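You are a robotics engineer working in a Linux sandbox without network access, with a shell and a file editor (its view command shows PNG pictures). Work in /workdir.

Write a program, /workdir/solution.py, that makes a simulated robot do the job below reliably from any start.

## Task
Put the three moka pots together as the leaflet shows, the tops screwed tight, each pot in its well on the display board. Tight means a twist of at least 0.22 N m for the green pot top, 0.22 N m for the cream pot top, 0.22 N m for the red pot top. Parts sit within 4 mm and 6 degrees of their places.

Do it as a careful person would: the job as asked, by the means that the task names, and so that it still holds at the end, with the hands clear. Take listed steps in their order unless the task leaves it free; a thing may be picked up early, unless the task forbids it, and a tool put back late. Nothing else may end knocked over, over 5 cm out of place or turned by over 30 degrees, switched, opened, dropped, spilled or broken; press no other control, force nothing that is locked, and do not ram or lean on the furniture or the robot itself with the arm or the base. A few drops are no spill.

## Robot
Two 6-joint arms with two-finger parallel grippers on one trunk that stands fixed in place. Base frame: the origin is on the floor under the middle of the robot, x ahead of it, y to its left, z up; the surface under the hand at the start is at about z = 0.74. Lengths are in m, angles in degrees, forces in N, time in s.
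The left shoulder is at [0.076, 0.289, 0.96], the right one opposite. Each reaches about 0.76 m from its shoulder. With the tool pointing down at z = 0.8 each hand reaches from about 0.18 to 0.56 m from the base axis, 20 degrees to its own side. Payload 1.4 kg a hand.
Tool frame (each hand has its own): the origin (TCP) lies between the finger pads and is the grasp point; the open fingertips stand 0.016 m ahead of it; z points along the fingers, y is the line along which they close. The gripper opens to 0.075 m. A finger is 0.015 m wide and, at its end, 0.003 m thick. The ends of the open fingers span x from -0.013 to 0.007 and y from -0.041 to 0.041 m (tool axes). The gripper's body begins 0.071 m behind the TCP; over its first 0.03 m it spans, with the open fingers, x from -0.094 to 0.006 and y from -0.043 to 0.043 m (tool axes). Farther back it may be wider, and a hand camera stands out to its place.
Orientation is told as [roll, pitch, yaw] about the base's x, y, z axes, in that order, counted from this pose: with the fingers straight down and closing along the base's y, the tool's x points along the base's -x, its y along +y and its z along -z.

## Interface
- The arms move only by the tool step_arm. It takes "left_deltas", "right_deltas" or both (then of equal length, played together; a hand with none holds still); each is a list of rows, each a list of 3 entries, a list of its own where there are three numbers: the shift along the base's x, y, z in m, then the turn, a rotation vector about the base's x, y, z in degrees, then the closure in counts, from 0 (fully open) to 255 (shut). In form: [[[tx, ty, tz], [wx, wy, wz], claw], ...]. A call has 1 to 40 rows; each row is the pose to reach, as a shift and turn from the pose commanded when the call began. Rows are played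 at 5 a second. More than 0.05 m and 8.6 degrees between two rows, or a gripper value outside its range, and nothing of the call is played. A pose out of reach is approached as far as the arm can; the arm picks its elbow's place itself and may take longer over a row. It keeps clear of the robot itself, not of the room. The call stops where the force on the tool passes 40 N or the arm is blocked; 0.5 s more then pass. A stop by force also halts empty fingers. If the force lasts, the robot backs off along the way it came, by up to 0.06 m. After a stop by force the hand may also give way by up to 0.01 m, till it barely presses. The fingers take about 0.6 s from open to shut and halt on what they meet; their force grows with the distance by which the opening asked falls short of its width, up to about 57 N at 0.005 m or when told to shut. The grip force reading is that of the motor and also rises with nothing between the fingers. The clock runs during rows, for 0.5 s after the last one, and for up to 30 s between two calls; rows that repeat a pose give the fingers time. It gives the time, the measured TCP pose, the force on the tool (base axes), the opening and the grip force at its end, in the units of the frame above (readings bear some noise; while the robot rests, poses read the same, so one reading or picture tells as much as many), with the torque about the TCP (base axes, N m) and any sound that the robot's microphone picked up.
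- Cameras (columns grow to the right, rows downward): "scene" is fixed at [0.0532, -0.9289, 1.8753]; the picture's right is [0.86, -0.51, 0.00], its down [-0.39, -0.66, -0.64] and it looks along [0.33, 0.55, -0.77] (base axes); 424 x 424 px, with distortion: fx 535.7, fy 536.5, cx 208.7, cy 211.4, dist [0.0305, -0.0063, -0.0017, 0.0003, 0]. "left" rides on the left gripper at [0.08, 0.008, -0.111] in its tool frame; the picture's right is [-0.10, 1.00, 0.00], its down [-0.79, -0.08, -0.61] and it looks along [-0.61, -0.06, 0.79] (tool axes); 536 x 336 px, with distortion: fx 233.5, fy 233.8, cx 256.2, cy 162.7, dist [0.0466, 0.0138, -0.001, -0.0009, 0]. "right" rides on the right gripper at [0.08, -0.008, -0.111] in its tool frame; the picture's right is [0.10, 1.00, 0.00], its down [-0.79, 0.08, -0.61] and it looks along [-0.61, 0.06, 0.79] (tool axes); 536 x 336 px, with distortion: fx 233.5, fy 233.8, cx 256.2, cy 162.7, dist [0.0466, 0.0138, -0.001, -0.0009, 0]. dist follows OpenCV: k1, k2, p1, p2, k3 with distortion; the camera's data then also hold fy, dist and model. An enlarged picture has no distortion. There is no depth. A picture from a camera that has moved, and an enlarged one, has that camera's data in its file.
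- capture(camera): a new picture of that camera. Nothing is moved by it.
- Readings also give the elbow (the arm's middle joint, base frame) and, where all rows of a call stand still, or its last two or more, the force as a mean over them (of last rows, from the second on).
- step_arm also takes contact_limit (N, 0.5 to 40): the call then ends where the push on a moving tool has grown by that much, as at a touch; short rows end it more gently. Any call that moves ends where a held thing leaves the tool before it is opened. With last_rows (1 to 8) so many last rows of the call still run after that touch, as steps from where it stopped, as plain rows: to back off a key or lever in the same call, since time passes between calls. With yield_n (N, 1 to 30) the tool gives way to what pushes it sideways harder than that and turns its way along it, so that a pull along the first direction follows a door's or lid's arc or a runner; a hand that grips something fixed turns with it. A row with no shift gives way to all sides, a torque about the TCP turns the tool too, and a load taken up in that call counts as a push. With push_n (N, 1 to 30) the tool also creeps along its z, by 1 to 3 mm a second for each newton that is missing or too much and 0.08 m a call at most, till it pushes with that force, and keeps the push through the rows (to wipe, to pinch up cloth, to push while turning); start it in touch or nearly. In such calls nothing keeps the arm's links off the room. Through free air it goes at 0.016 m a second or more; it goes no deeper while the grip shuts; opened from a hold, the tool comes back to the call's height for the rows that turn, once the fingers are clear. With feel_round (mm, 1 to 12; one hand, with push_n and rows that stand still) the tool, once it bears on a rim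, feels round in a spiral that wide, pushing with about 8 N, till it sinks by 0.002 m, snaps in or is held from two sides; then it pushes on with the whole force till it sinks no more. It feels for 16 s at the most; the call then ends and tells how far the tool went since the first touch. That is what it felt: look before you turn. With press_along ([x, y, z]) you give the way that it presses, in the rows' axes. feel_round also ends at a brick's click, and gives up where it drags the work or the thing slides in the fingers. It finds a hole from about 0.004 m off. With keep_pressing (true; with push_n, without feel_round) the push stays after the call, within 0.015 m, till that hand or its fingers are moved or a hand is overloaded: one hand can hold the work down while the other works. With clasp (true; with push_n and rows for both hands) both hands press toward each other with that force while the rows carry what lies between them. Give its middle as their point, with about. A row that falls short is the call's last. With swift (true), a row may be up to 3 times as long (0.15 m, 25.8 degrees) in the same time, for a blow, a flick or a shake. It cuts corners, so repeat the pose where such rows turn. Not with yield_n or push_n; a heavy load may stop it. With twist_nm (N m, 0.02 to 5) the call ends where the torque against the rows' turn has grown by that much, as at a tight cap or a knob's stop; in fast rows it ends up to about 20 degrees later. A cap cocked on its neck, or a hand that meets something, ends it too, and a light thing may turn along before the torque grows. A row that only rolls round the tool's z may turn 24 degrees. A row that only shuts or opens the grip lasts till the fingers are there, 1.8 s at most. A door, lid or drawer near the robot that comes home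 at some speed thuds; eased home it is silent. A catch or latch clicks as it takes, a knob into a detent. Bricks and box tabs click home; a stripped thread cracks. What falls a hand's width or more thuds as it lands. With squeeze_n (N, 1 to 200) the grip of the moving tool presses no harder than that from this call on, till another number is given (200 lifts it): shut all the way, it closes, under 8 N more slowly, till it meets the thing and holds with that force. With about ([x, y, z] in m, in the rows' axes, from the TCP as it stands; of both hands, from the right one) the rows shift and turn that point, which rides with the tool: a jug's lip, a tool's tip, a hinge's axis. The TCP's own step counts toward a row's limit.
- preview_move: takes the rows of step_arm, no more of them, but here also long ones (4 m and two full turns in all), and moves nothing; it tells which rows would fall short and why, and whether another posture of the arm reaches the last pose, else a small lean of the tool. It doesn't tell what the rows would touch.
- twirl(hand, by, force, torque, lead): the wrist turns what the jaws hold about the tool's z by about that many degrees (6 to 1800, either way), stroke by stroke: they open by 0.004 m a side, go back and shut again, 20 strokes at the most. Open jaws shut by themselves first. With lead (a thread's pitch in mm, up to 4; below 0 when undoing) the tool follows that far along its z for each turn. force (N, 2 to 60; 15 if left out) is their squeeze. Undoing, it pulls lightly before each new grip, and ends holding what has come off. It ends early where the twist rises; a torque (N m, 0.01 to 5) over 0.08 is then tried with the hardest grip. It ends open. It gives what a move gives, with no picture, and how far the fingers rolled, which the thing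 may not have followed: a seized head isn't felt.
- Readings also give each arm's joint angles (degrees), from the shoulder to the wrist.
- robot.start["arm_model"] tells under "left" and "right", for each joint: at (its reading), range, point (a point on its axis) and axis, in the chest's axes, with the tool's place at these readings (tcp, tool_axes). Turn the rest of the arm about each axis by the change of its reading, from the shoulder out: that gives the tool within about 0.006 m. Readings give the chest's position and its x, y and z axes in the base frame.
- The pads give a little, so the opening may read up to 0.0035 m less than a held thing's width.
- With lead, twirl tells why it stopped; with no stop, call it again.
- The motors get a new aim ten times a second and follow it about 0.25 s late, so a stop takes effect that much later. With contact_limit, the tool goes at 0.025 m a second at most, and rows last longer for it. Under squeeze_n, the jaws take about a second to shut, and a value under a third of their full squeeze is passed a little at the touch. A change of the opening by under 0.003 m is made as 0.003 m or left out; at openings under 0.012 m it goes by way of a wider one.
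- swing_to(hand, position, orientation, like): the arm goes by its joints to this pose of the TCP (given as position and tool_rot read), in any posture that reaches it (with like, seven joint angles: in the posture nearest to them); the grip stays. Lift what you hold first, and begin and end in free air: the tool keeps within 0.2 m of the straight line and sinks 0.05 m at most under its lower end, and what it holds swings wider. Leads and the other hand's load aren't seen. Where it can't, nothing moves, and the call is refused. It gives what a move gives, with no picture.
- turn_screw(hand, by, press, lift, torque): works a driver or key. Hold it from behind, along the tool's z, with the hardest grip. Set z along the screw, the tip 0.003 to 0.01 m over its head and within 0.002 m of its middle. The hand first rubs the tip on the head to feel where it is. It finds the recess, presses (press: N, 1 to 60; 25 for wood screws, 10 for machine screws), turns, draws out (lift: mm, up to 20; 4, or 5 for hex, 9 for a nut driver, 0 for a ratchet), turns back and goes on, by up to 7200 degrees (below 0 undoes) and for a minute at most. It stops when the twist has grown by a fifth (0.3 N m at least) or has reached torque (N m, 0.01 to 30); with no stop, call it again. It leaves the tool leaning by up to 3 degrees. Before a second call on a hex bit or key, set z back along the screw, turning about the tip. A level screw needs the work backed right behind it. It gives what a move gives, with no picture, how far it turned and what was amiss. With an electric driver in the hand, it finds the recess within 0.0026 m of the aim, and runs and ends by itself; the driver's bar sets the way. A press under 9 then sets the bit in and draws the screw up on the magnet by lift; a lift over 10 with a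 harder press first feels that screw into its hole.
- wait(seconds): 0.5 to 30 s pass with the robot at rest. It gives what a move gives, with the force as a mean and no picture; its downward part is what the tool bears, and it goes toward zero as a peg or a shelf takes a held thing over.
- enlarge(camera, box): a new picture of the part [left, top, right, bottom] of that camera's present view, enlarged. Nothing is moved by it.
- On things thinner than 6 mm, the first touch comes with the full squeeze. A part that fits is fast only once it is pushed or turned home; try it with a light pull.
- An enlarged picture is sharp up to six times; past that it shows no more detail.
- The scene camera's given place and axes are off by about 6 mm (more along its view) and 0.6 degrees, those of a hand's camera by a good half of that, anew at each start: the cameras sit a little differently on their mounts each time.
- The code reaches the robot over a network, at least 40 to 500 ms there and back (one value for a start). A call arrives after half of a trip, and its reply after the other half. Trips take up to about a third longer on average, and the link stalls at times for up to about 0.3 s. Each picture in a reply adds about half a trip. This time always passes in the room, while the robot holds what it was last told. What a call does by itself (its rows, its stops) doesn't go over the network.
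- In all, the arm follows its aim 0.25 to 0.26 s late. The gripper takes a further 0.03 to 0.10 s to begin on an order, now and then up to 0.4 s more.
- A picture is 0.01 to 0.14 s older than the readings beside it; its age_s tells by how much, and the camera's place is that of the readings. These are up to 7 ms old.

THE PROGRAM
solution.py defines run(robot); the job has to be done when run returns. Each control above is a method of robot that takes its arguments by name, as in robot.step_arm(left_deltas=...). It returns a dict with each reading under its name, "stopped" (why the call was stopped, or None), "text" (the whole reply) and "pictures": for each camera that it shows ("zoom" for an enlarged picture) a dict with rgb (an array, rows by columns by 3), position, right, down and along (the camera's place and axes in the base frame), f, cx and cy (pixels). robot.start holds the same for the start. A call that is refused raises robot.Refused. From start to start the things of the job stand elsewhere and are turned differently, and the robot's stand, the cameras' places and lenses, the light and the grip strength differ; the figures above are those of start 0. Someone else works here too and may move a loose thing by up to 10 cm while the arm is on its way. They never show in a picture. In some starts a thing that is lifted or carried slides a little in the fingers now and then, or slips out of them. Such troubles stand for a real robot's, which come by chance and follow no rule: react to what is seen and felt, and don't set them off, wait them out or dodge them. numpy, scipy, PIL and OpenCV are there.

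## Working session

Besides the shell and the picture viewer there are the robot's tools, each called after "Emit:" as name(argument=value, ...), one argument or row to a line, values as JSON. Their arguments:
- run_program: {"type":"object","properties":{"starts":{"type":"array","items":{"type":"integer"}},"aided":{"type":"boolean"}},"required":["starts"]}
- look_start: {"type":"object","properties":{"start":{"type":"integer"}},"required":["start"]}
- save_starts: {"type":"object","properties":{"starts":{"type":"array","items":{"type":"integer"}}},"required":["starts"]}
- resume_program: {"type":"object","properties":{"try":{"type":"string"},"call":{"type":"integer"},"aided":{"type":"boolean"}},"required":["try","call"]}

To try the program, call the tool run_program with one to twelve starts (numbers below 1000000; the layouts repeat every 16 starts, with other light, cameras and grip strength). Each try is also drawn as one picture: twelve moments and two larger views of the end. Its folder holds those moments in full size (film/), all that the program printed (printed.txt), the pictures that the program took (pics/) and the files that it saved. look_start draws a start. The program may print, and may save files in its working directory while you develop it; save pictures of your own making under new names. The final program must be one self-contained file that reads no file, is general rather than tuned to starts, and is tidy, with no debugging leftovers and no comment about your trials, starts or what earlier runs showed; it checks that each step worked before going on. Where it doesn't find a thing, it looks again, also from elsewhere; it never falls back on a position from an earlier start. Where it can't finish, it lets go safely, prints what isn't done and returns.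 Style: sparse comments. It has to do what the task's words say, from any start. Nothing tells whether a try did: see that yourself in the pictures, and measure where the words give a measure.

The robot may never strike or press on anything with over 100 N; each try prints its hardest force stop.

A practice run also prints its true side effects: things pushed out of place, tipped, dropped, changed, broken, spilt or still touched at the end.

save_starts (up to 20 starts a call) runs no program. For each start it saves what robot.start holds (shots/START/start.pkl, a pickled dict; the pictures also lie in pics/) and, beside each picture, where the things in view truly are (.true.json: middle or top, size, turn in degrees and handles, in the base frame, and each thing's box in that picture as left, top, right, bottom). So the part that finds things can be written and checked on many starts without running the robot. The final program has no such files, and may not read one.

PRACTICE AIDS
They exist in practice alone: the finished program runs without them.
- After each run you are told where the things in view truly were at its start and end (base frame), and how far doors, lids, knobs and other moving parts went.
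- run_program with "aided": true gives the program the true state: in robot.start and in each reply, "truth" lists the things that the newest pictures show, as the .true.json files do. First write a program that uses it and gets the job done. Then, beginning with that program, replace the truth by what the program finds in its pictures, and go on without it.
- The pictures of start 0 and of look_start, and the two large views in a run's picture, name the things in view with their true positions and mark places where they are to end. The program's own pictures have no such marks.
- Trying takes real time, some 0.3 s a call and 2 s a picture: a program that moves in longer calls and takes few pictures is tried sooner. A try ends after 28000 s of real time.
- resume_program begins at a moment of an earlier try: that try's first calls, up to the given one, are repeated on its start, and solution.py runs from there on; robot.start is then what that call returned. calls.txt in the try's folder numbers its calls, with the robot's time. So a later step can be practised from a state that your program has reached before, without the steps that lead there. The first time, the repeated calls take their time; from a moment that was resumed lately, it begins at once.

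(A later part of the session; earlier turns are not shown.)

```bash
cd /workdir && cat src/g_find.py src/h_room.py
```

```text
# ---------------------------------------------------------------- finding things

TABLE = 0.74
CELL = 0.0012
GRID = np.stack(np.meshgrid(np.arange(0.13, 0.86, CELL), np.arange(-0.76, 0.76, CELL), indexing="ij"), -1)


def from_above(view, camera_pose, z):
    """The picture's edges, and where it shows anything, laid on a level plane."""
    coarse = GRID[::8, ::8]
    seen = apply(inv(camera_pose), np.dstack([coarse, np.full(coarse.shape[:2], z)]))
    uv = np.where(seen[..., 2:] > 0.02, view.project(seen), -1e4).astype(np.float32)
    uv = cv2.warpAffine(uv, 8 * np.eye(2, 3), GRID.shape[1::-1], borderValue=(-1e4, -1e4))
    clear = cv2.erode(cv2.remap(view.clear, uv, None, cv2.INTER_NEAREST), None)
    return edge_field(cv2.remap(view.smooth, uv, None, cv2.INTER_LINEAR)) * clear[..., None], clear


def match(field, pts, tangents):
    """How well level edges fit with their origin at each cell of the plane."""
    cells = np.round(pts[:, :2] / CELL).astype(int)
    half = np.abs(cells).max(0) + 3
    angle = 2 * np.arctan2(-tangents[:, 1], tangents[:, 0])
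    score = 0
    for k, part in enumerate((np.cos(angle), np.sin(angle))):
        kernel = np.zeros(2 * half + 1, np.float32)
        np.add.at(kernel, tuple((cells + half).T), part / len(pts))
        score = score + cv2.filter2D(field[..., k], -1, cv2.GaussianBlur(kernel, (0, 0), 0.7),
                                     borderType=cv2.BORDER_CONSTANT)
    return score


def peaks(score, count, least):
    cells = np.argwhere((score == cv2.dilate(score, np.ones((21, 21)))) & (score > least))
    return [(score[i, j], GRID[i, j]) for i, j in sorted(cells, key=lambda c: -score[tuple(c)])[:count]]


class Shot:
    """A picture, and where its camera was as far as is known by now."""

    def __init__(self, view, camera):
        self.view, self.camera = view, camera
        self.angles = None if camera.parent is None else camera.parent.angles

    @property
    def pose(self):
        return self.camera.local if self.angles is None else self.camera.parent.truly(self.angles) @ self.camera.local

    def observe(self, things, doubted=()):
        chain = self.camera.parent
        if chain is None:
            return self.camera.observe(self.view, things, doubted)
        present = chain.angles
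        chain.set(self.angles)
        sights = self.camera.observe(self.view, things, doubted)
        chain.set(present)
        return sights

    def colours(self, pts):
        """The picture's colours at points of the room, and whether they are in view."""
        seen = apply(inv(self.pose), pts)
        uv = self.view.project(seen)
        return sample(self.view.smooth, uv), (sample(self.view.clear, uv) > 0.99) & (seen[..., 2] > 0.02)


def right_colour(shot, shape, T):
    eye = apply(inv(T), shot.pose[:3, 3])
    for pts, wanted in shape.patches:
        colours, seen = shot.colours(apply(T, pts))
        seen &= ~shape.hides(pts, eye)
        if seen.sum() > 5:
            r, g, b = colours[seen].T + 5
            low, middle, high = np.percentile(g / np.maximum(r, b), (12, 50, 88))
            dark = np.percentile(r, 20) < 135
            tests = {"green": high > (1 if dark else 1.08), "red": low < 0.55, "plain": 0.55 < middle < 1.08, "black": dark}
            if not tests[wanted]:
                return False
    return True


def judge(shots, shape, T, others, slack):
    """How well all the pictures bear out that the shape stands at T, give or take some mm."""
    total, weight = 0.0, 0.3
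    cov = spread(slack, slack, slack / 2, 0, 0, 4 * (T[2, 2] < 0.9))
    for shot in shots:
        back = inv(shot.pose)
        M = twice(back[:3, :3])
        mark = apply(back @ T, shape.mark)
        blockers = [(o.shape, back @ o.pose) for o in others if in_line(shape, mark, o.shape, apply(back @ o.pose, o.mark))]
        result = fit(shot.view, shape, back @ T, M @ cov @ M.T, blockers)
        if result is not None:
            share = result.share * min(1.0, 0.001 * shot.view.focal[0] / norm(mark))
            total += share * result.quality * (1 if right_colour(shot, shape, T) else 0.4)
            weight += share
    return total / weight


def round_guesses(shots, shape, foot):
    rim = shape.mark[2]
    rings = joined([(*circle(r, z, 150), 1) for r, z, _ in shape.rings if abs(z - rim) < 0.002])
    total, weight = 0, 0.5
    for shot in shots:
        field, clear = from_above(shot.view, shot.pose, foot + rim)
        score = match(field, *rings[:2])
        total = total + 0.3 * score + 0.7 * cv2.dilate(score, None)
        weight = weight + cv2.blur(clear, (40, 40))
    return [pose((*xy, foot)) for _, xy in peaks(total / weight, 20, 0.12)]


def lying_guesses(shots, shape, lean, near):
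    """Likely poses of a part that lies on its side near a place."""
    rest = above(pose(R=rot_y(lean)), (shape.profile @ (math.sin(lean), -math.cos(lean))).max())
    rest[0, 3] = -apply(rest, shape.mark)[0] / 2
    tiles, steps = (np.array([(x, y, 0) for x in side for y in side])
                    for side in (0.05 * np.arange(-3, 4), 0.0025 * np.arange(-10, 11)))
    guesses = []
    for tile, yaw in itertools.product(tiles + (*near[:2], TABLE), np.arange(0, 360, 15) * DEG):
        T, score = pose(tile, rot_z(yaw)) @ rest, np.zeros(len(steps))
        for view, back in ((shot.view, inv(shot.pose)) for shot in shots):
            shifts = view.project(apply(back, tile + steps + 0.02 * UP))
            if sample(view.clear, shifts).any():
                pts, tangents, weights, share = visible_outline(view, shape, back @ T, spacing=0.005)
                if share > 0.3:
                    uv, normals = view.trace(pts, tangents)
                    support = view.support(uv + (shifts - shifts.mean(0))[:, None], normals, 0.9)
                    score += share * support @ balanced(normals, weights)
        guesses.append((score.max(), pose(steps[score.argmax()]) @ T))
    return [T for _, T in sorted(guesses, key=lambda g: -g[0])[:100]]


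def board_guesses(shots, board):
    planes = [from_above(shot.view, shot.pose, TABLE + board.height) for shot in shots]
    field = cv2.GaussianBlur(sum(p[0] for p in planes) / (sum(p[1] for p in planes) + 0.3)[..., None], (0, 0), 1)
    pts, tangents, _ = board.outline(None, 0.004)
    turns = np.array([rot_z(a) for a in np.arange(0, 360, 0.5) * DEG])
    tx, ty = np.moveaxis(tangents @ turns.transpose(0, 2, 1), 2, 0)[:2]
    guesses = []
    for well, radius in zip(board.wells, board.well_radii):
        for _, xy in peaks(match(field, *circle(radius, 0, 150)), 8, 0.05):
            cells = (((pts - well) @ turns.transpose(0, 2, 1))[..., :2] + xy - GRID[0, 0]) / CELL
            f = sample(field, cells[..., ::-1])
            score = (f[..., 0] * (tx * tx - ty * ty) - 2 * f[..., 1] * tx * ty).mean(1)
            guesses.append((score.max(), pose((*xy, TABLE), turns[score.argmax()]) @ pose(-well)))
    return [T for _, T in sorted(guesses, key=lambda g: -g[0])[:4]]


def leaflet_guess(shots, leaflet):
    inner, outer = (np.vstack([segment(a, b, 10)[0] for a, b in zip(c, c[1:] + c[:1])])
                    for c in (leaflet.corners(-0.016), leaflet.corners(0.016)))
    best, steps = np.array([0.65, 0, 0]), np.array([0.015, 0.025, 3 * DEG])
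    for count, band in ((12, 1), (4, 0.6), (4, 0.25)):
        grid = best + steps * np.stack(np.meshgrid(*[np.arange(-count, count + 1)] * 3), -1).reshape(-1, 3)
        turns = Rotation.from_rotvec(-grid[:, 2:] * UP).as_matrix()
        places = np.column_stack([grid[:, :2], np.full(len(grid), TABLE)])[:, None]
        score = 0
        for shot in shots:
            (a, seen_a), (b, seen_b) = (shot.colours((inner + outer + s * band * (outer - inner)) / 2 @ turns + places)
                                        for s in (-1, 1))
            score = score + (np.clip((a - b).min(2), -60, 60) * (seen_a & seen_b)).sum(1)
        best, steps = grid[score.argmax()], steps / 3
    return pose((*best[:2], TABLE), rot_z(best[2]))


def handle_turn(shots, top):
    """The turn about its axis that lays a top's handle on a dark bar in the pictures, and the bar's contrast."""
    angles = np.arange(-180, 180) * DEG
    pts, tangents = (a @ Rotation.from_rotvec(-angles[:, None] * UP).as_matrix() for a in top.shape.handle)
    score = 0
    for shot in shots:
        eye = apply(inv(top.pose), shot.pose[:3, 3])
        across = np.cross(tangents, pts - eye)
        across /= np.linalg.norm(across, axis=2, keepdims=True)
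        colours, seen = shot.colours(apply(top.pose, [pts + d * across for d in (-0.008, 0.008, -0.0035, 0.0035)]))
        tone = np.log(colours.max(3) + 30)
        seen = seen.all(0) & ~top.shape.hides(pts.reshape(-1, 3), eye).reshape(pts.shape[:2])
        score = score + (np.clip(tone[:2].min(0) - tone[2:].mean(0), -0.3, 0.8) * seen).mean(1)
    score = ndimage.gaussian_filter1d(score, 1.5, mode="wrap")
    return angles[score.argmax()], score.max()


AREA = np.array([(*xy, TABLE + z) for xy in GRID[25:-30:16, 30:-30:16].reshape(-1, 2) for z in (0, 0.07)])
RACK_FEET = {"funnel": (0, 0.006), "plate": (0.018,)}
ANY_FOOT = (0, 0.006, 0.012, 0.019)
CLOSE = (135, 15, 403, 183)


class Room:
    """What is known of the robot's errors and of the things."""

    def __init__(self, robot):
        self.robot, self.estimate = robot, Filter()
        self.arms = [Arm(robot, self.estimate, name) for name in ("left", "right")]
        self.scene = Camera(self.estimate, robot, "scene")
        self.scene.put(View(robot.start["pictures"]["scene"]).given, spread(6, 6, 6, 0.5, 0.5, 0.5))
        self.board, self.leaflet = Frame(self.estimate, Board()), Frame(self.estimate, Leaflet())
        self.pots = [{kind: Frame(self.estimate, Round(kind, size)) for kind in KINDS} for size in range(3)]
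        self.parts = [part for pot in self.pots for part in pot.values()]
        self.things, self.known = [self.leaflet, self.board, *self.parts], []
        self.feet = {part: RACK_FEET.get(part.shape.kind, (0,)) for part in self.parts}

    def nearest_arm(self, point):
        return min(self.arms, key=lambda arm: norm(point - arm.chain.base))

    def hidden_by(self, arm, q):
        """The share of the table that the scene camera misses with the arm at these angles."""
        view = View(self.robot.start["pictures"]["scene"])
        view.cover([apply(inv(view.given), corners) for corners in arm.solids(q)])
        return 1 - sample(view.clear, view.project(apply(inv(view.given), AREA))).mean()

    def overview(self):
        view = self.scene.mosaic(AREA)
        view.cover([apply(inv(view.given), corners) for arm in self.arms for corners in arm.solids()])
        return Shot(view, self.scene)

    def placed(self):
        """All things that stand somewhere, the lost ones where they were seen last."""
        return [thing for thing in self.things if thing.local is not None and not thing.held]

    def lose(self, *things):
        self.known = [thing for thing in self.known if thing not in things]

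    def vacant(self, shape, T, others):
        middle = apply(T, shape.mark / 2)
        return all(norm((middle - apply(part.pose, part.mark / 2))[:2]) > 0.8 * (shape.radius + part.shape.radius)
                   for part in self.parts if part in others and not part.held)

    def adopt(self, shots, guesses, least):
        """Gives each thing the guessed place that the pictures bear out best."""
        scores = [judge(shots, thing.shape, T, self.known, 4 if thing is self.board else 2) for thing, T, _ in guesses]
        adopted = []
        for score, (thing, T, cov) in sorted(zip(scores, guesses), key=lambda s: -s[0]):
            if score > least and thing not in adopted and self.vacant(thing.shape, T, adopted):
                adopted.append(thing.put(T, cov))
        self.known += adopted

    def guesses(self, shots, part, feet):
        cov = spread(10, 10, 3, 1, 1, 0) if len(feet) > 1 else spread(10, 10, 0.3, 0.05, 0.05, 0)
        return [(part, T, cov) for foot in feet for T in [
            T for T in round_guesses(shots, part.shape, TABLE + foot) if self.vacant(part.shape, T, self.known)][:4]]

    def identify(self, shots, wanted):
        self.lose(*wanted)
        cov = spread(10, 10, 0.3, 0.05, 0.05, 1.5)
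        if self.leaflet in wanted:
            self.adopt(shots, [(self.leaflet, leaflet_guess(some, self.leaflet.shape), cov) for some in (shots[:1], shots)], -1)
        if self.board in wanted:
            self.adopt(shots, [(self.board, T, cov) for T in board_guesses(shots, self.board.shape)], 0.25)
        self.adopt(shots, [guess for part in self.parts if part in wanted
                           for guess in self.guesses(shots, part, self.feet[part])], 0.33)
        self.learn(shots)

    def retrieve(self, shots, part, seat):
        """Finds a lost part near its last place: standing, lying, or fallen into its seat."""
        self.feet[part] = ANY_FOOT
        guesses = self.guesses(shots, part, ANY_FOOT)
        for tilt, way in [(0, 0), *itertools.product(DEG * np.array([8, 16, 24]), DEG * np.arange(0, 360, 30))]:
            x = np.array([0, 0, part.shape.neck * math.sin(tilt), *rot_z(way) @ (tilt, 0, 0)])
            guesses.append((part, shifted(pose(seat), x, seat + part.mark), spread(2, 2, 2.5, 4, 4, 0)))
        for lean in part.shape.leans:
            guesses += [(part, T, spread(4, 4, 2, 6, 6, 6)) for T in lying_guesses(shots, part.shape, lean, part.at)
                        if self.vacant(part.shape, T, self.known)][:8]
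        self.adopt(shots, [guess for guess in guesses if norm(guess[1][:2, 3] - part.at[:2]) < 0.2], 0.3)
        self.learn(shots)

    def learn(self, shots, doubted=(), handles=True):
        sights, things = {}, [thing for thing in self.known if thing is not self.leaflet]
        for shot in shots:
            for thing, sight in shot.observe(things, doubted).items():
                if sight.credible or thing not in sights:
                    sights[thing] = sight
        for thing, sight in sights.items():
            if handles and sight.credible and thing.shape.kind == "top":
                turn, contrast = handle_turn(shots, thing)
                if contrast > 0.25:
                    thing.local = thing.local @ pose(R=rot_z(turn))
        return sights

    def look(self, arm, box=None, at=()):
        """Learns from a new picture, which has to show these things about where they are thought to be."""
        shot = Shot(arm.picture(box), arm.camera)
        sights = self.learn([shot], at, box is None)

        def amiss(thing):
            return thing in sights and sights[thing].share > 0.25 and not sights[thing].credible

        for thing in filter(amiss, at):
            self.estimate.loosen(thing, spread(5, 5, 0, 0, 0, 1) if thing is self.board else spread(5, 5, 4, 6, 6, 0))
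            arm.chain.drift(self.estimate, 0.1)
            sights = self.learn([shot], (), box is None)
            if amiss(thing):
                self.lose(self.board if isinstance(thing.parent, Frame) else thing)
                raise Trouble(f"the {thing.shape.name} is not where it was")
        return shot

    def load(self, arm):
        return next((apply(part.local, part.shape.hull) for part in self.parts if part.parent is arm.chain), None)

    def clearance(self, poses, gap, load=None, ignore=()):
        """For each pose of a hand, the least distance from it and its load to anything else."""
        centres, radii = Gripper(gap).balls()
        if load is not None:
            centres, radii = np.vstack([centres, load]), np.vstack([radii, np.zeros((len(load), 1))])
        pts = np.array([apply(T, centres) for T in poses])
        from_chest = pts - self.robot.start["chest position"]
        distances = [np.max([from_chest[..., 0] - 0.15, np.abs(from_chest[..., 1]) - 0.4, from_chest[..., 2] + 0.07], 0),
                     pts[..., 2] - TABLE + 0.1 * (radii[:, 0] == 0)]
        distances += [thing.shape.distance(apply(inv(thing.pose), pts))
                      for thing in self.placed() if thing not in ignore]
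        return (np.min(distances, 0) - radii[:, 0]).min(1)
```

```bash
cd /workdir && cat src/i_plan.py
```

```text
# ---------------------------------------------------------------- planning

class Handling:
    """How a part is held, and how it sits on the thing under it; the table is in mm."""

    def __init__(self, room, part):
        shape, pot = part.shape, room.pots[part.shape.size]
        n, h = 1000 * shape.neck, 1000 * shape.height
        under = {"funnel": "boiler", "plate": "funnel", "top": "boiler", "lid": "top"}.get(shape.kind)
        # fingertips' depth, gap on the part and off it, how deep it sits, and how far above that it enters,
        # is let go, counts as stuck
        *lengths, self.squeeze, self.max_tilt = {
            "boiler": (9, 2 * n, 2 * n + 20, 6, 6, -1, 2.2, 25, 60),
            "funnel": (5, 2 * n - 2, 2 * n + 18, h - 1.2, h, 6.5, 13, 22, 60),
            "plate": (5.5, 2 * n - 1.8, 2 * n + 18, 2.8, 3, 1, 5, 7, 40),
            "top": (18, 2.3 * n - 18, 2.3 * n - 33, 4, 10, -1, 2.2, 200, 40),
            "lid": (13, 16, 40, 5, 5, -0.5, 2.4, 20, 50),
        }[shape.kind]
        self.depth, self.width, self.free, sunk, self.entry, self.short, self.stuck = np.array(lengths) / 1000
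        self.part, self.pot, self.board, self.inside = part, pot, room.board, shape.kind == "top"
        self.free = min(self.free, Gripper.opening)
        self.base = pot[under] if under else room.board
        self.offset = (self.base.shape.height - sunk) * UP + (0 if under else Board.wells[shape.size])
        self.press, self.tight = 0.004, False

    def stack(self):
        """The things under the seat."""
        return [self.board] + [part for part in self.pot.values() if isinstance(part.parent, Frame)]

    def seat(self):
        return apply(self.base.pose, self.offset)

    def grasp(self, yaw, tilt):
        """The hand's pose on the part; a top is held from inside, by its rim."""
        height = self.part.shape.height - (0 if self.inside else self.depth)
        if norm((self.part.at - self.seat())[:2]) < self.part.shape.radius:
            height = max(height, self.base.at[2] + self.base.shape.height + 0.001 - self.part.at[2])
        anchor = np.array([0.007, 0, self.depth - Gripper.tip] if self.inside else [0, 0, -Gripper.tip])
        anchor[0] -= 0.0085 * math.sin(tilt)
        R = righting(self.part.pose).T @ rot_z(yaw) @ rot_y(-tilt)
        return pose(apply(self.part.pose, height * UP), R) @ pose(-anchor)

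    def rise(self):
        """How far the part stands above the fingertips that hold it."""
        return self.depth + self.part.shape.radius * norm(self.part.pose[:2, 2])

    def cocked(self):
        off = apply(self.part.pose, self.part.mark) - self.seat()
        return self.part.shape.kind == "funnel" and norm(off[:2]) < 0.008

    def holds(self, gap):
        return -0.004 < gap - self.width < (0.006 if self.inside else 0.002)


def upright(in_hand, point, yaw):
    """The hand's pose that stands what it holds upright on a point."""
    R = rot_z(yaw - yaw_of(righting(in_hand))) @ righting(in_hand)
    return pose(point - R @ in_hand[:3, 3], R)


def stations(T, entry):
    """The two poses on the way down to T from which the hand looks."""
    near = above(T, entry + 0.012)
    return near @ pose(0.05 * UP), near


Plan = namedtuple("Plan", "cost arm yaw tilt")
MARGIN = DEG * np.array([5, 5, 9, 3, 20, 6])


class Planner:
    def __init__(self, room):
        self.room = room
        self.rack, self.table = [], None

    def note_table(self):
        """The table is known to reach as far as things stand on it; the rack is where the plates begin."""
        room = self.room
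        self.rack = [pot["plate"].at[:2] + (0.03, 0) for pot in room.pots if pot["plate"] in room.known]
        feet = [apply(thing.pose, thing.shape.foot)[:, :2] for thing in room.known]
        self.table = cv2.convexHull(np.vstack(feet).astype(np.float32))

    def stance(self, arm, point, hand_at, entry, gap, load, ignore, reserve=1.0):
        """The cost and the yaw of the best way to come down on a point."""
        options = [(math.inf, 0.0)]
        for yaw in arm.chain.heading(point) + DEG * np.arange(-110, 111, 10):
            poses = [hand_at(yaw), *stations(hand_at(yaw), entry)]
            angles = (arm.chain.angles_for(T, reserve * MARGIN) for T in poses if abs(T[2, 1]) < 0.1)
            angles = list(itertools.takewhile(lambda q: q is not None, angles))
            clear = self.room.clearance(poses, gap, load, ignore).min() if len(angles) == len(poses) else 0
            if clear > 0.004 * reserve:
                elbow, lean, roll = np.min(angles, 0)[2] / DEG, *np.abs(angles[0][4:]) / DEG
                options.append((0.1 * roll + 0.3 * lean + 0.5 * max(0, -30 - elbow) + 3000 * max(0, 0.015 - clear), yaw))
        return min(options)

    def put_stance(self, arm, how, in_hand, spot, reserve=1.0):
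        point, entry = (how.seat(), how.entry) if spot is None else (spot, 0)
        ignore = [how.part] + (how.stack() if spot is None else [])
        return self.stance(arm, point, lambda yaw: upright(in_hand, point, yaw), entry,
                           max(how.width, how.free), apply(in_hand, how.part.shape.hull), ignore, reserve)

    def spots(self, how, arm):
        """Free places on the table: some that suit this arm and the one at the seat, then some for this arm alone."""
        pts = np.array([(x, y, TABLE) for x in np.arange(0.23, 0.6, 0.015) for y in np.arange(-0.55, 0.55, 0.015)])
        inside = np.array([cv2.pointPolygonTest(self.table, p[:2], True) for p in pts])
        free = [thing.shape.distance(apply(inv(thing.pose), pts)) for thing in self.room.placed() if thing is not how.part]
        free += [np.linalg.norm(pts[:, :2] - xy, axis=1) - 0.09 for xy in self.rack]
        pts = pts[(np.min(free, 0) > how.part.shape.radius + 0.015) & (inside > how.part.shape.radius - 0.01)]
        bases = [a.chain.base[:2] for a in (arm, self.room.nearest_arm(how.seat()))]
        return [spot for some in (bases, bases[:1])
                for spot in sorted(pts, key=lambda p: max(abs(norm(p[:2] - base) - 0.3) for base in some))[:42:7]]

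    def taking(self, how):
        """The best grasp that brings a part to its seat or, failing that, to a place for a second grasp."""
        best, part = Plan(math.inf, None, None, None), how.part
        tilts = sorted(range(0 if part.pose[2, 2] > 0.9 else -30, how.max_tilt + 1, 5), key=abs)
        for spot in [None] + self.spots(how, self.room.nearest_arm(part.at)):
            for tilt, arm in itertools.product(tilts, self.room.arms):
                if abs(tilt) < best.cost:
                    grasp = functools.partial(how.grasp, tilt=tilt * DEG)
                    cost, yaw = self.stance(arm, part.at, grasp, how.rise(), max(how.width, how.free), None, [part, *how.stack()])
                    if abs(tilt) + cost < best.cost:
                        cost += self.put_stance(arm, how, inv(grasp(yaw)) @ part.pose, spot)[0]
                    if abs(tilt) + cost < best.cost:
                        best = Plan(abs(tilt) + cost, arm, yaw, tilt * DEG)
            if best.arm:
                return best
        raise Trouble(f"no way was found to take the {part.shape.name}")

    def putting(self, arm, how, spots):
        """The first of the spots (None is the seat) where the held part can be put, with the yaw for it."""
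        for spot in spots:
            cost, yaw = self.put_stance(arm, how, how.part.local, spot, 0.6)
            if cost < math.inf:
                return spot, yaw
        raise Trouble(f"no way was found to put the {how.part.shape.name} down")

    def beside(self, arm, T):
        """A pose near T from which what lies under T is seen from the side, past any held part."""
        load = self.room.load(arm)
        for side, back in ((0.1, 0.03), (0.12, 0.08), (0.07, 0)):
            for aside in sorted((T @ pose((0, y, back)) for y in (-side, side)), key=lambda P: norm(P[:3, 3] - arm.pose[:3, 3])):
                if arm.chain.angles_for(aside, MARGIN) is not None and self.room.clearance([aside], arm.gap, load)[0] > 0.025:
                    return aside
        return T

    def turning(self, how):
        """The arm for turning a top on its boiler, with the yaw that a stroke begins at and its length."""
        options = []
        for arm in self.room.arms:
            yaws = arm.chain.heading(how.part.at) + DEG * np.arange(100, -101, -10)
            poses = [[T, stations(T, how.depth)[1]] for T in (how.grasp(yaw, 0) for yaw in yaws)]
            fine = [all(arm.chain.angles_for(T, MARGIN) is not None for T in pair)
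                    and self.room.clearance(pair, how.width, None, [how.part]).min() > 0.008 for pair in poses]
            for (run,) in ndimage.find_objects(ndimage.label(fine)[0]):
                span = yaws[run][0] - yaws[run][-1]
                options.append((span / norm(how.part.at - arm.chain.base), arm, yaws[run][0], span))
        if not options or max(option[3] for option in options) < 60 * DEG:
            raise Trouble(f"no way was found to turn the {how.part.shape.name}")
        return max(options, key=lambda option: option[0])[1:]

    @staticmethod
    def raised(chain, q, z):
        """The angles with the hand lifted to z, and drawn in as far as that needs."""
        T = chain.truly(q)
        if z < T[2, 3] + 0.003:
            return q
        inward = unit((chain.base - T[:3, 3]) * (1, 1, 0))
        tries = (chain.angles_for(pose(d * inward) @ above(T, z - T[2, 3]), MARGIN / 2) for d in np.arange(0, 0.2, 0.01))
        return next((angles for angles in tries if angles is not None), q)

    def route(self, arm, end):
        """The lowest way to these angles that keeps the hand and its load clear of everything."""
        chain, start = arm.chain, arm.chain.solve(arm.command)
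        load = self.room.load(arm)
        ends = np.array([chain.truly(q)[:3, 3] for q in (start, end)])
        best = (-math.inf, None)
        for z in np.arange(ends[:, 2].min(), 1.06, 0.02):
            stops = [start, self.raised(chain, start, z), self.raised(chain, end, z), end]
            poses = np.array([chain.truly(q) for a, b in zip(stops, stops[1:])
                              for q in np.linspace(a, b, 2 + int(np.abs(b - a).max() / DEG / 2))])
            allowance = np.maximum(0.03 - np.linalg.norm(poses[:, None, :3, 3] - ends, axis=2).min(1), 0)
            clear = (self.room.clearance(poses, arm.gap, load) + allowance).min()
            best = max(best, (clear - 0.02 * (z - 0.9), stops[1:]), key=lambda option: option[0])
            if clear > 0.022:
                break
        if best[0] < 0.006:
            raise Trouble(f"no free way was found for the {arm.name} arm")
        return best[1]
```

```bash
cd /workdir && cat src/j_job.py; cat dev.py
```

```text
# ---------------------------------------------------------------- the job

TIGHT = 0.22
THREAD = 0.006
LOOKOUTS = ((20, 0.22), (10, 0.5), (-25, 0.5), (-55, 0.3), (-25, 0.22))


def folded(arm, swing=50):
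    return DEG * np.array([swing * arm.side, -15, 25, -10, 0, 0])


class Job:
    def __init__(self, robot):
        self.room = Room(robot)
        self.planner = Planner(self.room)
        self.out = None
        self.done = []

    def park(self, arm, swing=50):
        for stop in self.planner.route(arm, folded(arm, swing)):
            arm.bend(stop)
        if self.out is arm:
            self.out = None

    def travel(self, arm, T):
        if self.out not in (None, arm):
            self.park(self.out)
        self.out = arm
        arm.chain.drift(self.room.estimate, 0.03)
        for stop in self.planner.route(arm, arm.chain.solve(arm.aim(T))):
            arm.bend(stop)

    def approach(self, arm, T, entry):
        """Travels to the upper station over T, or as near to it as the arm reaches."""
        far, near = stations(T, entry)
        poses = (blend(far, near, s) for s in (0, 0.3, 0.6))
        self.travel(arm, next((P for P in poses if arm.chain.angles_for(P, MARGIN / 4) is not None), near))

    def rise(self, arm, height):
        q = self.planner.raised(arm.chain, arm.chain.solve(arm.command), arm.pose[2, 3] + height)
        arm.line(arm.chain.frames(q)[6], 0.008)

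    def look_out(self, arm, heading, reach):
        """Looks from high up at the table, this far from the arm's base."""
        radius = float(np.clip(reach - 0.04, 0.18, 0.38))
        tilt = max(5 * DEG, math.atan2(reach - radius + 0.08, 0.33) - 20 * DEG)
        self.travel(arm, pose(arm.chain.base, rot_z(heading)) @ pose((radius, 0, 0), rot_y(-tilt)))
        return self.room.look(arm)

    def survey(self, wanted):
        room = self.room
        for arm in sorted(room.arms, key=lambda arm: arm is not self.out):
            self.park(arm, min((50, 80, 110, 135), key=lambda s: room.hidden_by(arm, folded(arm, s)) + 4e-5 * s))
        shots = [room.overview()]
        room.identify(shots, wanted)
        shots += [self.look_out(arm, swing * arm.side * DEG, reach) for arm in room.arms for swing, reach in LOOKOUTS]
        room.identify(shots, wanted)

    def find(self, thing, how):
        """Looks round the thing's last place, then everywhere."""
        room = self.room
        if thing is how.part and thing.local is not None:
            arm = room.nearest_arm(thing.at)
            arm.open_to(Gripper.opening)
            heading, reach = arm.chain.heading(thing.at), norm((thing.at - arm.chain.base)[:2])
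            room.retrieve([self.look_out(arm, heading + side / reach, reach + farther)
                           for side, farther in ((0, 0.03), (0.09, -0.05), (0, -0.13), (-0.09, -0.05))], thing, how.seat())
        if thing not in room.known:
            self.survey([other for other in (room.board, *room.parts) if other.parent is None])
        if thing not in room.known:
            raise Trouble(f"the {thing.shape.name} was not found")

    def reach(self, arm, how, yaw, tilt):
        """Brings the fingers down at a part, looking twice on the way."""
        arm.open_to(how.free)
        self.approach(arm, how.grasp(yaw, tilt), how.rise())
        self.room.look(arm, at=[how.part])
        arm.ease(stations(how.grasp(yaw, tilt), how.rise())[1])
        self.room.look(arm, CLOSE, [how.part])
        grasp = how.grasp(yaw, tilt)
        if self.room.clearance([grasp], arm.gap, None, [how.part, *how.stack()])[0] < 0.002:
            raise Trouble(f"something is in the way at the {how.part.shape.name}")
        arm.creep(above(grasp, 0.006), contact_limit=18)
        arm.creep(grasp, contact_limit=18)

    def hold(self, arm, how):
        arm.grip(Gripper.opening if how.inside else 0, how.squeeze)
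        if not how.holds(arm.gap):
            raise Trouble(f"the fingers missed the {how.part.shape.name}")

    def pick(self, how):
        _, arm, yaw, tilt = self.planner.taking(how)
        self.reach(arm, how, yaw, tilt)
        self.hold(arm, how)
        how.part.put(inv(arm.pose) @ how.part.pose, spread(1.5, 1.5, 1, 2, 3, 2), arm.chain)
        heights = np.arange(0.02, 0.09, 0.01)
        clear = self.room.clearance([above(arm.pose, h) for h in heights], arm.gap, self.room.load(arm))
        self.rise(arm, heights[np.argmax(clear > 0.004)])

    def check(self, arm, how, box, *others):
        """Makes sure of the part in the hand, which may have slid."""
        if not how.holds(arm.gap):
            raise Trouble(f"the {how.part.shape.name} slipped")
        self.room.estimate.loosen(how.part, spread(1.5, 0.3, 1.5, 1, 3, 0))
        self.room.look(arm, box, [how.part, *others])

    def place(self, arm, how, spots):
        part = how.part
        spot, yaw = self.planner.putting(arm, how, spots)
        entry, short = (how.entry, how.short) if spot is None else (0, -0.0005)

        def goal():
            return how.seat() if spot is None else spot

        def hand(height=0.0):
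            return upright(part.local, goal() + height * UP, yaw)

        if spot is None:
            self.travel(arm, self.planner.beside(arm, stations(hand(), entry)[0]))
            self.check(arm, how, None, how.base)
        self.approach(arm, hand(), entry)
        self.check(arm, how, None)
        for _ in range(3):
            arm.ease(stations(hand(), entry)[1])
            self.check(arm, how, CLOSE)
            arm.creep(hand(entry + 0.003))
            arm.creep(hand(short))
            if part.at[2] - goal()[2] > how.stuck:
                arm.stir(0.004)
            if part.at[2] - goal()[2] < how.stuck:
                break
        arm.grip(how.free)
        self.leave(arm, how, goal())
        if spot is None and not self.seated(how):
            self.second_look(arm, how)

    def second_look(self, arm, how):
        """Looks at a part from another side, which tells how far it is from the camera."""
        self.rise(arm, 0.04)
        self.travel(arm, self.planner.beside(arm, arm.pose))
        self.room.estimate.loosen(how.part, spread(2, 2, 2, 1, 1, 0))
        self.room.look(arm, at=[how.part])

    def leave(self, arm, how, place):
        how.part.put(pose(place, rot_z(yaw_of(how.part.pose))), spread(2, 2, 2.5, 3, 3, 0))
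        self.room.estimate.loosen(how.pot["boiler"], spread(1, 1, 0, 0, 0, 0))
        self.rise(arm, how.depth + 0.012)
        if abs(arm.gap - how.free) > 0.01:
            arm.grip(how.free)
        self.room.look(arm, CLOSE, [how.part])

    def press_home(self, how):
        """Pushes down the high side of a part that is cocked in its seat."""
        part, arm = how.part, self.room.nearest_arm(how.part.at)
        rim = part.mark - (part.shape.radius - 0.003) * unit(part.pose[:3, 2] * (1, 1, 0)) + Gripper.tip * UP
        R = rot_z(arm.chain.heading(part.at))
        arm.open_to(how.free)
        self.approach(arm, pose(how.seat() + rim, R), 2 * how.rise())
        self.room.look(arm, at=[part])
        arm.open_to(0.004)
        arm.ease(stations(pose(how.seat() + rim, R), 2 * how.rise())[1])
        with contextlib.suppress(Stopped):
            arm.creep(pose(how.seat() + rim, R), contact_limit=18)
        self.leave(arm, how, how.seat())

    def seated(self, how, height=0.0):
        """Whether the part was seen in its seat; if so, it rides on its base from now on."""
        part = how.part
        local = inv(how.base.pose) @ part.pose
        off = apply(local, part.mark) - part.mark - how.offset - height * UP
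        if norm(off[:2]) > 0.0032 or abs(off[2]) > 0.0025 or local[2, 2] < math.cos(4.5 * DEG):
            return False
        part.put(pose(how.offset + (*off[:2], height), rot_z(yaw_of(local))), spread(0.6, 0.6, 0.3, 0.5, 0.5, 0), how.base)
        return True

    def stroke(self, arm, how, yaw, angle):
        """Turns a top clockwise, pressing it down so that its well brakes the boiler; gives the last twist."""
        push, twists = 24 - 2 * how.part.shape.size, []
        self.hold(arm, how)
        turns = np.linspace(0, angle, math.ceil(angle / DEG / 8) + 1)
        for chunk in np.array_split(turns, math.ceil(len(turns) / 5)):
            arm.play([arm.aim(above(how.grasp(yaw - turn, 0), -how.press)) for turn in chunk])
            how.press = float(np.clip(how.press + (push - arm.force[2]) / 4000, 0.002, 0.025))
            twists.append(arm.torque[2])
        arm.move(how.grasp(yaw - angle, 0))
        arm.grip(how.free)
        how.part.local = how.part.local @ pose(R=rot_z(-angle))
        for thing, cov in ((self.room.board, spread(1, 1, 0, 0, 0, 0.5)), (how.base, spread(1, 1, 0, 0, 0, 0)),
                           (how.part, spread(0.5, 0.5, 1.5, 0.5, 0.5, 0))):
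            self.room.estimate.loosen(thing, cov)
        return np.mean(twists[-3:]) - max(arm.torque[2], 0)

    def turn(self, how):
        """Screws a top tight, then turns the whole pot on in its well till the handle points as in the leaflet."""
        arm, yaw, span = self.planner.turning(how)
        self.reach(arm, how, yaw, 0)
        for _ in range(10):
            angle = min(span, self.askew(how) % (2 * math.pi)) if how.tight else span
            how.tight |= self.stroke(arm, how, yaw, angle) > 1.25 * TIGHT
            if how.tight and abs(self.askew(how)) < 2 * DEG:
                break
            arm.play([arm.aim(how.grasp(y, 0)) for y in np.linspace(yaw - angle, yaw, math.ceil(angle / DEG / 8) + 1)])
            self.room.look(arm, CLOSE, [how.part])
            arm.move(how.grasp(yaw, 0))
        self.rise(arm, how.depth + 0.012)
        yaw = max((yaw, yaw - span), key=lambda y: abs(wrap(yaw_of(how.part.pose) - y)))
        self.approach(arm, how.grasp(yaw, 0), how.depth)
        self.room.look(arm, at=[how.part])

    def askew(self, how):
        return wrap(yaw_of(how.part.pose) - yaw_of(self.room.board.pose))

    def screw(self, how):
        self.turn(how)
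        how.tight = how.tight and self.seated(how, -THREAD)
        if not how.tight:
            raise Trouble(f"the {how.part.shape.name} did not screw down")
        for _ in range(2):
            if abs(self.askew(how)) > 4 * DEG:
                self.turn(how)

    def mount(self, how):
        part = how.part
        for count in range(5):
            for thing in (self.room.board, part):
                if thing not in self.room.known:
                    self.find(thing, how)
            if not part.held:
                if part.parent is how.base or self.seated(how):
                    return self.screw(how) if how.inside else None
                if how.cocked() and count < 2:
                    self.press_home(how)
                    continue
                self.pick(how)
            self.place(self.out, how, [None, *self.planner.spots(how, self.out)])
        raise Trouble(f"the {part.shape.name} did not go into its place")

    def set_down(self, arm, how):
        """Lowers what the hand holds on to a free place, by touch."""
        spot, yaw = self.planner.putting(arm, how, self.planner.spots(how, arm))
        T = upright(how.part.local, spot, yaw)
        self.approach(arm, T, 0)
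        with contextlib.suppress(Stopped):
            arm.move(above(T, 0.015), 0.004, contact_limit=10)
            arm.move(above(T, -0.002), 0.004, contact_limit=10)
        arm.grip(how.free)
        self.leave(arm, how, spot)

    def recover(self, how, last):
        arm, part = self.out, how.part
        if part.held and not how.holds(arm.gap):
            self.room.lose(part.put(pose((*part.at[:2], TABLE)), spread(50, 50, 0, 0, 0, 0)))
        if part.held:
            if last or part not in self.room.known:
                self.set_down(arm, how)
        elif arm:
            arm.grip(how.free)
            self.rise(arm, how.depth + 0.02)

    def attempt(self, how, times):
        for left in range(times, 0, -1):
            try:
                self.mount(how)
                return self.done.append(how.part)
            except Trouble as trouble:
                print(f"{how.part.shape.name}: {trouble}")
                self.recover(how, left == 1)

    def work(self):
        room = self.room
        self.survey(room.things)
        self.planner.note_table()
        for before, kind in zip((None, *KINDS), KINDS):
            for pot in 2 * room.pots[::-1]:
                if pot[kind] not in self.done and (not before or pot[before] in self.done):
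                    self.attempt(Handling(room, pot[kind]), 3)
        if self.out:
            self.park(self.out)


def run(robot):
    job = Job(robot)
    try:
        job.work()
    except Trouble as trouble:
        print(f"stopped: {trouble}")
    missing = [part.shape.name for part in job.room.parts if part not in job.done]
    print("not done: " + ", ".join(missing) if missing else "all three pots are put together")


# ======================= development harness (not part of the solution)
import pickle,time,traceback,sys
np.set_printoptions(precision=1,suppress=True,linewidth=220,sign=' ')
cv2.setNumThreads(1)
def _tname(n):
    k=n.split()[-1]
    if k=='board': return 'display board'
    if k not in KINDS: return n
    return n.split()[0]+' '+k
def _tpose(t):
    c=np.array(t['centre']);c[2]=t['foot_top_z'][0];R=rot_z(t['yaw']*DEG)
    if 'pot top' in t['name']: c-=R@(.011,0,0)
    return pose(c,R)
class Spy:
    def __init__(s,robot): s.r=robot;s.start=robot.start;s.Refused=robot.Refused;s.truth={};s.n=0;s.pics=0;s.t=0;s.rec=[];s.note(s.start)
    def note(s,r):
        t=r.get('truth');s.t=r.get('t',s.t)
        if t:
            for x in (t['things'] if isinstance(t,dict) else t): s.truth[_tname(x['name'])]=x
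        extra={k:v for k,v in r.items() if not k.startswith(('left','right','chest')) and k not in('t','text','pictures','truth','arm_model','stops so far') and v}
        if extra: LOG('EVENT',extra)
        return r
    def __getattr__(s,k):
        def f(**kw):
            s.n+=1;r=getattr(s.r,k)(**kw);s.pics+=bool(r.get('pictures'))
            s.rec.append((k,kw,{**r,'pictures':{c:{**p,'rgb':s.pics} for c,p in r.get('pictures',{}).items()}}))
            return s.note(r)
        return f
_log=[];_S=None
def LOG(*a):
    _log.append(('#%d p%d t%.0f '%(_S.n,_S.pics,_S.t) if _S else '')+' '.join(map(str,a)))
def _wrap(cls,name,before=None,after=None):
    f=getattr(cls,name)
    def g(*a,**k):
        if before: before(*a,**k)
        try: r=f(*a,**k)
        except Trouble as e:
            if not getattr(e,'told',0): e.told=1;LOG('TROUBLE in',name,e)
            raise
        if after: after(r,*a,**k)
        return r
    setattr(cls,name,g)
def _tilt(T): return math.acos(min(1,T[2,2]))/DEG
def _cmp(t):
    tr=_S.truth.get(t.shape.name);s='%s %s tilt %.1f'%(t.shape.name,t.at*1e3,_tilt(t.pose))+(' yaw %.0f'%(yaw_of(t.pose)/DEG) if t.shape.kind in('top','board','boiler') else '')
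    if tr: s+=' | err %s tilt %s yaw %.0f'%((t.at-_tpose(tr)[:3,3])*1e3,tr['tilt'],tr['yaw'])
    return s
def _arm(a): return '%s lag %s %.1f F %s Tz %.2f gap %.1f'%(a.name[0],(a.read[:3,3]-a.command[:3,3])*1e3,rotvec(a.read[:3,:3]@a.command[:3,:3].T)[2]/DEG,a.force,a.torque[2],a.gap*1e3)
_sights={};_tw=[]
def _learned(r,room,*a): _sights.clear();_sights.update(r)
def _looked(r,room,arm,box=None,at=()):
    for t in at: LOG('  see','%.2f %.2f'%_sights.get(t,(0,0))[:2],_cmp(t),'slid %s'%(motion(_ih[0],t.local,np.array([0,0,-.012]))*([1e3]*3+[1/DEG]*3))[:5] if t.held else '')
    bad=[t.shape.name+' %.2f'%s.quality for t,s in _sights.items() if s.share>.5 and not s.credible]
    if bad or not at: LOG('  credible',sum(s.credible for s in _sights.values()),'doubt',bad)
def _identified(r,room,shots,wanted,*a):
    e={t.shape.name:(t.at-_tpose(_S.truth[t.shape.name])[:3,3])*1e3 for t in wanted if t in room.known and t.shape.name in _S.truth}
    LOG('identify',len(shots),'missing',[t.shape.name for t in wanted if t not in room.known],'WRONG '*any(norm(v)>25 for v in e.values())+str([n for n,v in e.items() if norm(v)>25]),'median err',np.median(list(e.values()),0) if e else '')
def _stroked(r,j,arm,how,*a):
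    b=_S.truth.get(how.base.shape.name);LOG(' stroke',' '.join('%.0f'%(x/DEG) for x in a[:2]),'%.2f'%r,*_tw[1:],'press %.0f'%(how.press*1e3),'boiler yaw before',b and b['yaw'])
def _seated(r,j,how,*a):
    l=inv(how.base.pose)@how.part.pose;off=apply(l,how.part.mark)-how.part.mark-how.offset
    if norm(off)<.03: LOG(' seated' if r else ' NOT SEATED',how.part.shape.name,_pre[0],'base',_cmp(how.base))
_pre=[''];_rc={}
def _recov(j,how,last):
    LOG('RECOVER');_rc[how.part]=_rc.get(how.part,0)+1
    if _rc[how.part]>=3 or sum(_rc.values())>8: raise RuntimeError('dev abort')
def _preseat(j,how,*a):
    l=inv(how.base.pose)@how.part.pose;_pre[0]='%s %.1f'%((apply(l,how.part.mark)-how.part.mark-how.offset)*1e3,_tilt(l))
_wrap(Room,'learn',None,_learned);_wrap(Room,'look',None,_looked);_wrap(Room,'identify',None,_identified)
_wrap(Planner,'taking',None,lambda p,j,how:LOG('PICK',how.part.shape.name,p.arm.name,'tilt %.0f yaw %.0f cost %.0f'%(p.tilt/DEG,p.yaw/DEG,p.cost)))
_wrap(Planner,'putting',None,lambda p,j,*a:LOG(' put',p[0] if p[0] is None else p[0]*1e3,'yaw %.0f'%(p[1]/DEG)))
_wrap(Room,'retrieve',None,lambda r,room,shots,t,s:LOG('retrieve',t in room.known,_cmp(t)))
_wrap(Job,'seated',_preseat,_seated);_wrap(Job,'mount');_wrap(Job,'recover',_recov);_wrap(Job,'find',lambda j,t,h:LOG('FIND',t.shape.name))
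_wrap(Job,'stroke',lambda *a:_tw.clear(),_stroked);_wrap(Job,'turn',lambda j,how:LOG('TURN',how.part.shape.name))
_wrap(Arm,'play',None,lambda r,a,*x,**k:_tw.append('%.2f/%.1f/%.0f'%(a.torque[2],rotvec(a.read[:3,:3]@a.command[:3,:3].T)[2]/DEG,a.force[2])))
_wrap(Arm,'creep',None,lambda r,a,T,**k:LOG('  creep miss',(a.pose[:3,3]-T[:3,3])*1e3,_arm(a)))
_wrap(Arm,'stir',None,lambda r,a,*x:LOG('  STIR',_arm(a)))
_wrap(Job,'hold',None,lambda r,j,a,how:LOG('  hold %.1f'%((a.gap-how.width)*1e3),_arm(a)))
_ih=[np.eye(4)]
_wrap(Job,'pick',None,lambda r,j,how:_ih.__setitem__(0,how.part.local.copy()))
_wrap(Job,'check',lambda j,a,how,*x:abs(a.gap-_g[0])>.0005 and (LOG('  GAP %.1f -> %.1f'%(_g[0]*1e3,a.gap*1e3)),_g.__setitem__(0,a.gap)));_g=[0]
_wrap(Job,'hold',None,lambda r,j,a,how:_g.__setitem__(0,a.gap));_wrap(Job,'press_home',lambda *a:LOG('EVENT press home'))
def _verdict():
    T=_S.truth;b=T.get('display board');out=[]
    for i in range(3 if b else 0):
        w=apply(_tpose(b),Board.wells[i]);h=.752+.052+.008*i
        for k,z in zip(KINDS,(.752,.7612,h-.0016,h-.01,h-.01+.061+.008*i)):
            t=T[Round(k,i).name];d=(_tpose(t)[:3,3]-(*w[:2],z))*1e3
            if norm(d)>3.3 or t['tilt']>3 or (k=='top' and abs(wrap((t['yaw']-b['yaw'])*DEG))>4*DEG): out.append('%s %s tilt %s yaw %.0f'%(Round(k,i).name,d,t['tilt'],t['yaw']-b['yaw']))
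    return out
_run=run
def run(robot):
    global _S
    _S=Spy(robot);t0=time.process_time()
    try: _run(_S)
    except Exception: LOG('CRASH',traceback.format_exc());print(traceback.format_exc()[-500:])
    LOG('END cpu %.0f'%(time.process_time()-t0),_verdict());open('log.txt','w').write('\n'.join(_log)+'\n')
    pickle.dump((_S.start,_S.rec),open('rec.pkl','wb'))
```

```bash
cd /workdir && cat t12.py rep.py ed.py pics.py sumlog.py; nproc; free -m
```

```text
from rep import *
import off
d=sys.argv[1];ps=list(map(int,sys.argv[2:]));look=Room.look;learn=Room.learn;S={}
def L(room,arm,box=None,at=()):
    t0=time.time();r=look(room,arm,box,at);R=room.robot
    if R.p in ps:
        for t in at:
            tr=[x for x in R.truth if tname(x['name'])==t.shape.name][0]
            print(R.p,t.shape.name,'q %.2f'%S[t].quality,'tilt %.0f'%(math.acos(t.pose[2,2])/DEG),tr['tilt'],(t.at-tpose(tr)[:3,3])*1e3,'%.1fs'%(time.time()-t0))
    return r
Room.look=L
def LL(*a,**k): r=learn(*a,**k);S.update(r);return r
Room.learn=LL
replay(d,max(ps))
# replay of a recorded try: replay(folder, upto picture, hook)
from off import *
import os
from PIL import Image
class End(BaseException): pass
class Replay:
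    class Refused(Exception): pass
    def __init__(s,d,upto):
        s.start,s.rec=pickle.load(open(f'/workdir/runs/{d}/rec.pkl','rb'));s.i=0;s.upto=upto;s.last=None;s.p=0
        s.files=sorted([f for f in glob.glob(f'/workdir/runs/{d}/pics/*.png') if not os.path.basename(f).startswith('000_')],key=lambda f:int(os.path.basename(f).split('_')[0]))
    def step_arm(s,**k):
        if s.i<len(s.rec) and s.rec[s.i][0]=='step_arm': s.last=s.rec[s.i][2];s.i+=1
        return s.last
    def capture(s,**k):
        while s.i<len(s.rec) and not s.rec[s.i][2]['pictures']: s.i+=1
        if s.i>=len(s.rec) or s.p>=s.upto: raise End
        r=s.rec[s.i][2];s.i+=1;s.p+=1;s.truth=r.get('truth')
        return {**r,'pictures':{c:{**p,'rgb':np.array(Image.open(s.files[p['rgb']-1]).convert('RGB'))} for c,p in r['pictures'].items()}}
    enlarge=capture
def overlay(room,shot,s=1):
    im=None;back=inv(shot.pose)
    for t,T,bl in shot.camera.in_view(shot.view,room.known) if shot.angles is None or shot.angles is shot.camera.parent.angles else [(t,back@t.pose,()) for t in room.known]:
        im=draw(shot.view,visible_outline(shot.view,t.shape,T,bl)[0],im,s)
    return im if im is not None else shot.view.rgb.astype(np.uint8)
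def replay(d,upto,show=(),verbose=()):
    R=Replay(d,upto);job=Job(R);ims=[];learn=Room.learn
    def L(room,shots,*a,**k):
        r=learn(room,shots,*a,**k)
        if R.p in show and len(shots)==1:
            ims.append(overlay(room,shots[0]));print(R.p,{t.shape.name:'%.2f %.2f %d'%s for t,s in r.items()})
        job.shots=shots
        return r
    Room.learn=L
    try: job.work()
    except End: pass
    except Trouble as e: print(e)
    Room.learn=learn
    if ims:
        if os.path.exists('tmp/a.png'): os.remove('tmp/a.png')
        mont(ims,'tmp/a.png',min(3,len(ims)),1)
    return job
if __name__=="__main__" and len(sys.argv)>2:
    ps=list(map(int,sys.argv[2:]));replay(sys.argv[1],max(ps),ps)
def tname(n):
    k=n.split()[-1]
    return 'display board' if k=='board' else n if k not in KINDS else n.split()[0]+' '+k
def shots_at(d,ps):
    R=Replay(d,1e9);room=Room(R);tr={};p=0;want={}
    for k,kw,r in R.rec:
        if k=='step_arm': last=r
        if r['pictures']:
            p+=1
            if p<=max(ps):
                for x in r.get('truth') or (): tr[tname(x['name'])]=x
            if p in ps: want[p]=(kw['camera'],last,{**list(r['pictures'].values())[0],'rgb':np.array(Image.open(R.files[p-1]).convert('RGB'))})
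    room.known=[t.put(tpose(tr[t.shape.name]),spread(1,1,.3,.05,.05,.5*(t is room.board))) for t in [room.board]+room.parts if t.shape.name in tr and tr[t.shape.name]['tilt']<5]
    shots=[]
    for p in ps:
        c,last,pic=want[p];a=room.arms[c=='right'];a.note(last);a.camera.picture=lambda box=None:View(pic);shots.append(room.look(a))
    room.learn(shots)
    return room,shots,tr
def sub(f,a,b,n=1):
    f='/workdir/src/'+f if '/' not in f else f
    s=open(f).read();assert s.count(a)>=1,(f,a);open(f,'w').write(s.replace(a,b,n))
import sys,glob,os
from mont import mont
fs=[]
for a in sys.argv[2:]:
    if 'start' in a: files=sorted([f for f in glob.glob(f'/workdir/runs/{a}/pics/*.png') if not os.path.basename(f).startswith('000_')],key=lambda f:int(os.path.basename(f).split('_')[0]))
    else: fs.append(files[int(a)-1])
if os.path.exists('tmp/a.png'): os.remove('tmp/a.png')
mont(fs,'tmp/a.png',min(len(fs),3),float(sys.argv[1]))
import sys,glob,re,numpy as np
for d in sys.argv[1:]:
  for f in sorted(glob.glob(f'/workdir/runs/{d}*/log.txt')):
    print('==',f.split('/')[-2]);tw=[];q=[]
    for l in open(f):
        l=l.rstrip()
        m=re.search(r'slid \[(.*?)\]',l)
        v=np.array(m.group(1).split(),float) if m else np.zeros(5)
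        if ' stroke' in l: tw.append(l.split()[6])
        if 'TURN' in l: tw.append('|')
        s=re.search(r' see (\S+) (\S+)',l)
        if re.search('TROUBLE|NOT SEATED|STIR|EVENT|END|CRASH|GAP|WRONG|retrieve|missing \[\'',l) or np.abs(v[:3]).max()>3.5 or np.abs(v[3:]).max()>6 or (s and float(s.group(1))<.36): print(re.sub(' +',' ',l)[:170])
    print(' '.join(tw))
2
               total        used        free      shared  buff/cache   available
Mem:            3984         350        3477          13         384        3634
Swap:              0           0           0
```

```bash
cd /workdir && grep -n "large boiler" runs/023_start48/log.txt | head -30 | cut -c1-220
```

```text
1:#16 p14 t6 identify 1 missing ['large funnel', 'red lid'] WRONG ['small boiler', 'medium boiler', 'cream lid', 'large boiler'] median err [  2.8  14.9   0. ]
13:#37 p24 t53 PICK large boiler left tilt 55 yaw -27 cost 61
14:#40 p25 t92   see 0.55 0.92 large boiler [ 702.5  101.1  740. ] tilt 0.0 yaw -0 | err [ 5.5 16.1 -0. ] tilt 0 yaw 73 
15:#43 p26 t95   see 0.28 0.92 large boiler [ 702.5  101.1  740. ] tilt 0.0 yaw -0 | err [ 5.5 16.1 -0. ] tilt 0 yaw 73 
20:#51 p27 t108   see 0.36 0.76 large boiler [ 410.3 -161.8  816. ] tilt 4.5 yaw -35 | err [  4.3  11.2   4. ] tilt 1 yaw 37 slid [ 2.3  0.3  0.2  0.3  3.3]
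22:#53 p28 t111   see 0.50 0.77 large boiler [ 331.4 -232.1  787.2] tilt 0.4 yaw -37 | err [ 4.4  6.9  0.2] tilt 1 yaw 36 slid [-1.4 -0.6  0.9 -0.5  1.2]
23:#56 p29 t114   see 0.52 0.81 large boiler [ 352.7 -267.7  763.8] tilt 1.8 yaw -36 | err [ 5.7  8.3 -0.2] tilt 1 yaw 37 slid [-1.3 -0.4  0.8  0.1  1.1]
27:#62 p30 t127   see 0.50 0.92 large boiler [ 356.9 -275.2  752.7] tilt 0.5 yaw -36 | err [ 4.9  9.8  0.7] tilt 0 yaw 37 
28:#62 p30 t127  seated large boiler [ 0.4 -0.9  0.4] 0.5 base display board [ 358.3 -144.7  740.3] tilt 0.0 yaw -93 | err [  3.3  10.3   0.3] tilt 0 yaw -93
67:#121 p45 t231   see 0.70 0.71 large boiler [ 356.5 -274.5  752.6] tilt 0.4 yaw -36 | err [  4.5  10.5   0.6] tilt 0 yaw 37 
73:#131 p48 t246  seated large funnel [ 0.1  0.3  0.5] 0.2 base large boiler [ 356.4 -274.9  752.6] tilt 0.2 yaw -36 | err [  4.4  10.1   0.6] tilt 0 yaw 37
157:#257 p81 t448   see 0.63 0.31 large boiler [ 357.  -274.9  752.3] tilt 0.3 yaw -35 | err [  5.   10.1   0.3] tilt 0 yaw 37 
163:#267 p84 t462  seated red top [ 0.5  0.7  0.6] 0.7 base large boiler [ 356.9 -274.9  752.3] tilt 0.3 yaw -35 | err [  4.9  10.1   0.3] tilt 0 yaw 37
184:#331 p91 t602  seated red top [ 0.5  0.4 -4.6] 0.5 base large boiler [ 355.9 -276.8  752.4] tilt 0.3 yaw -36 | err [ 4.9  9.2  0.4] tilt 0 yaw -123
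```

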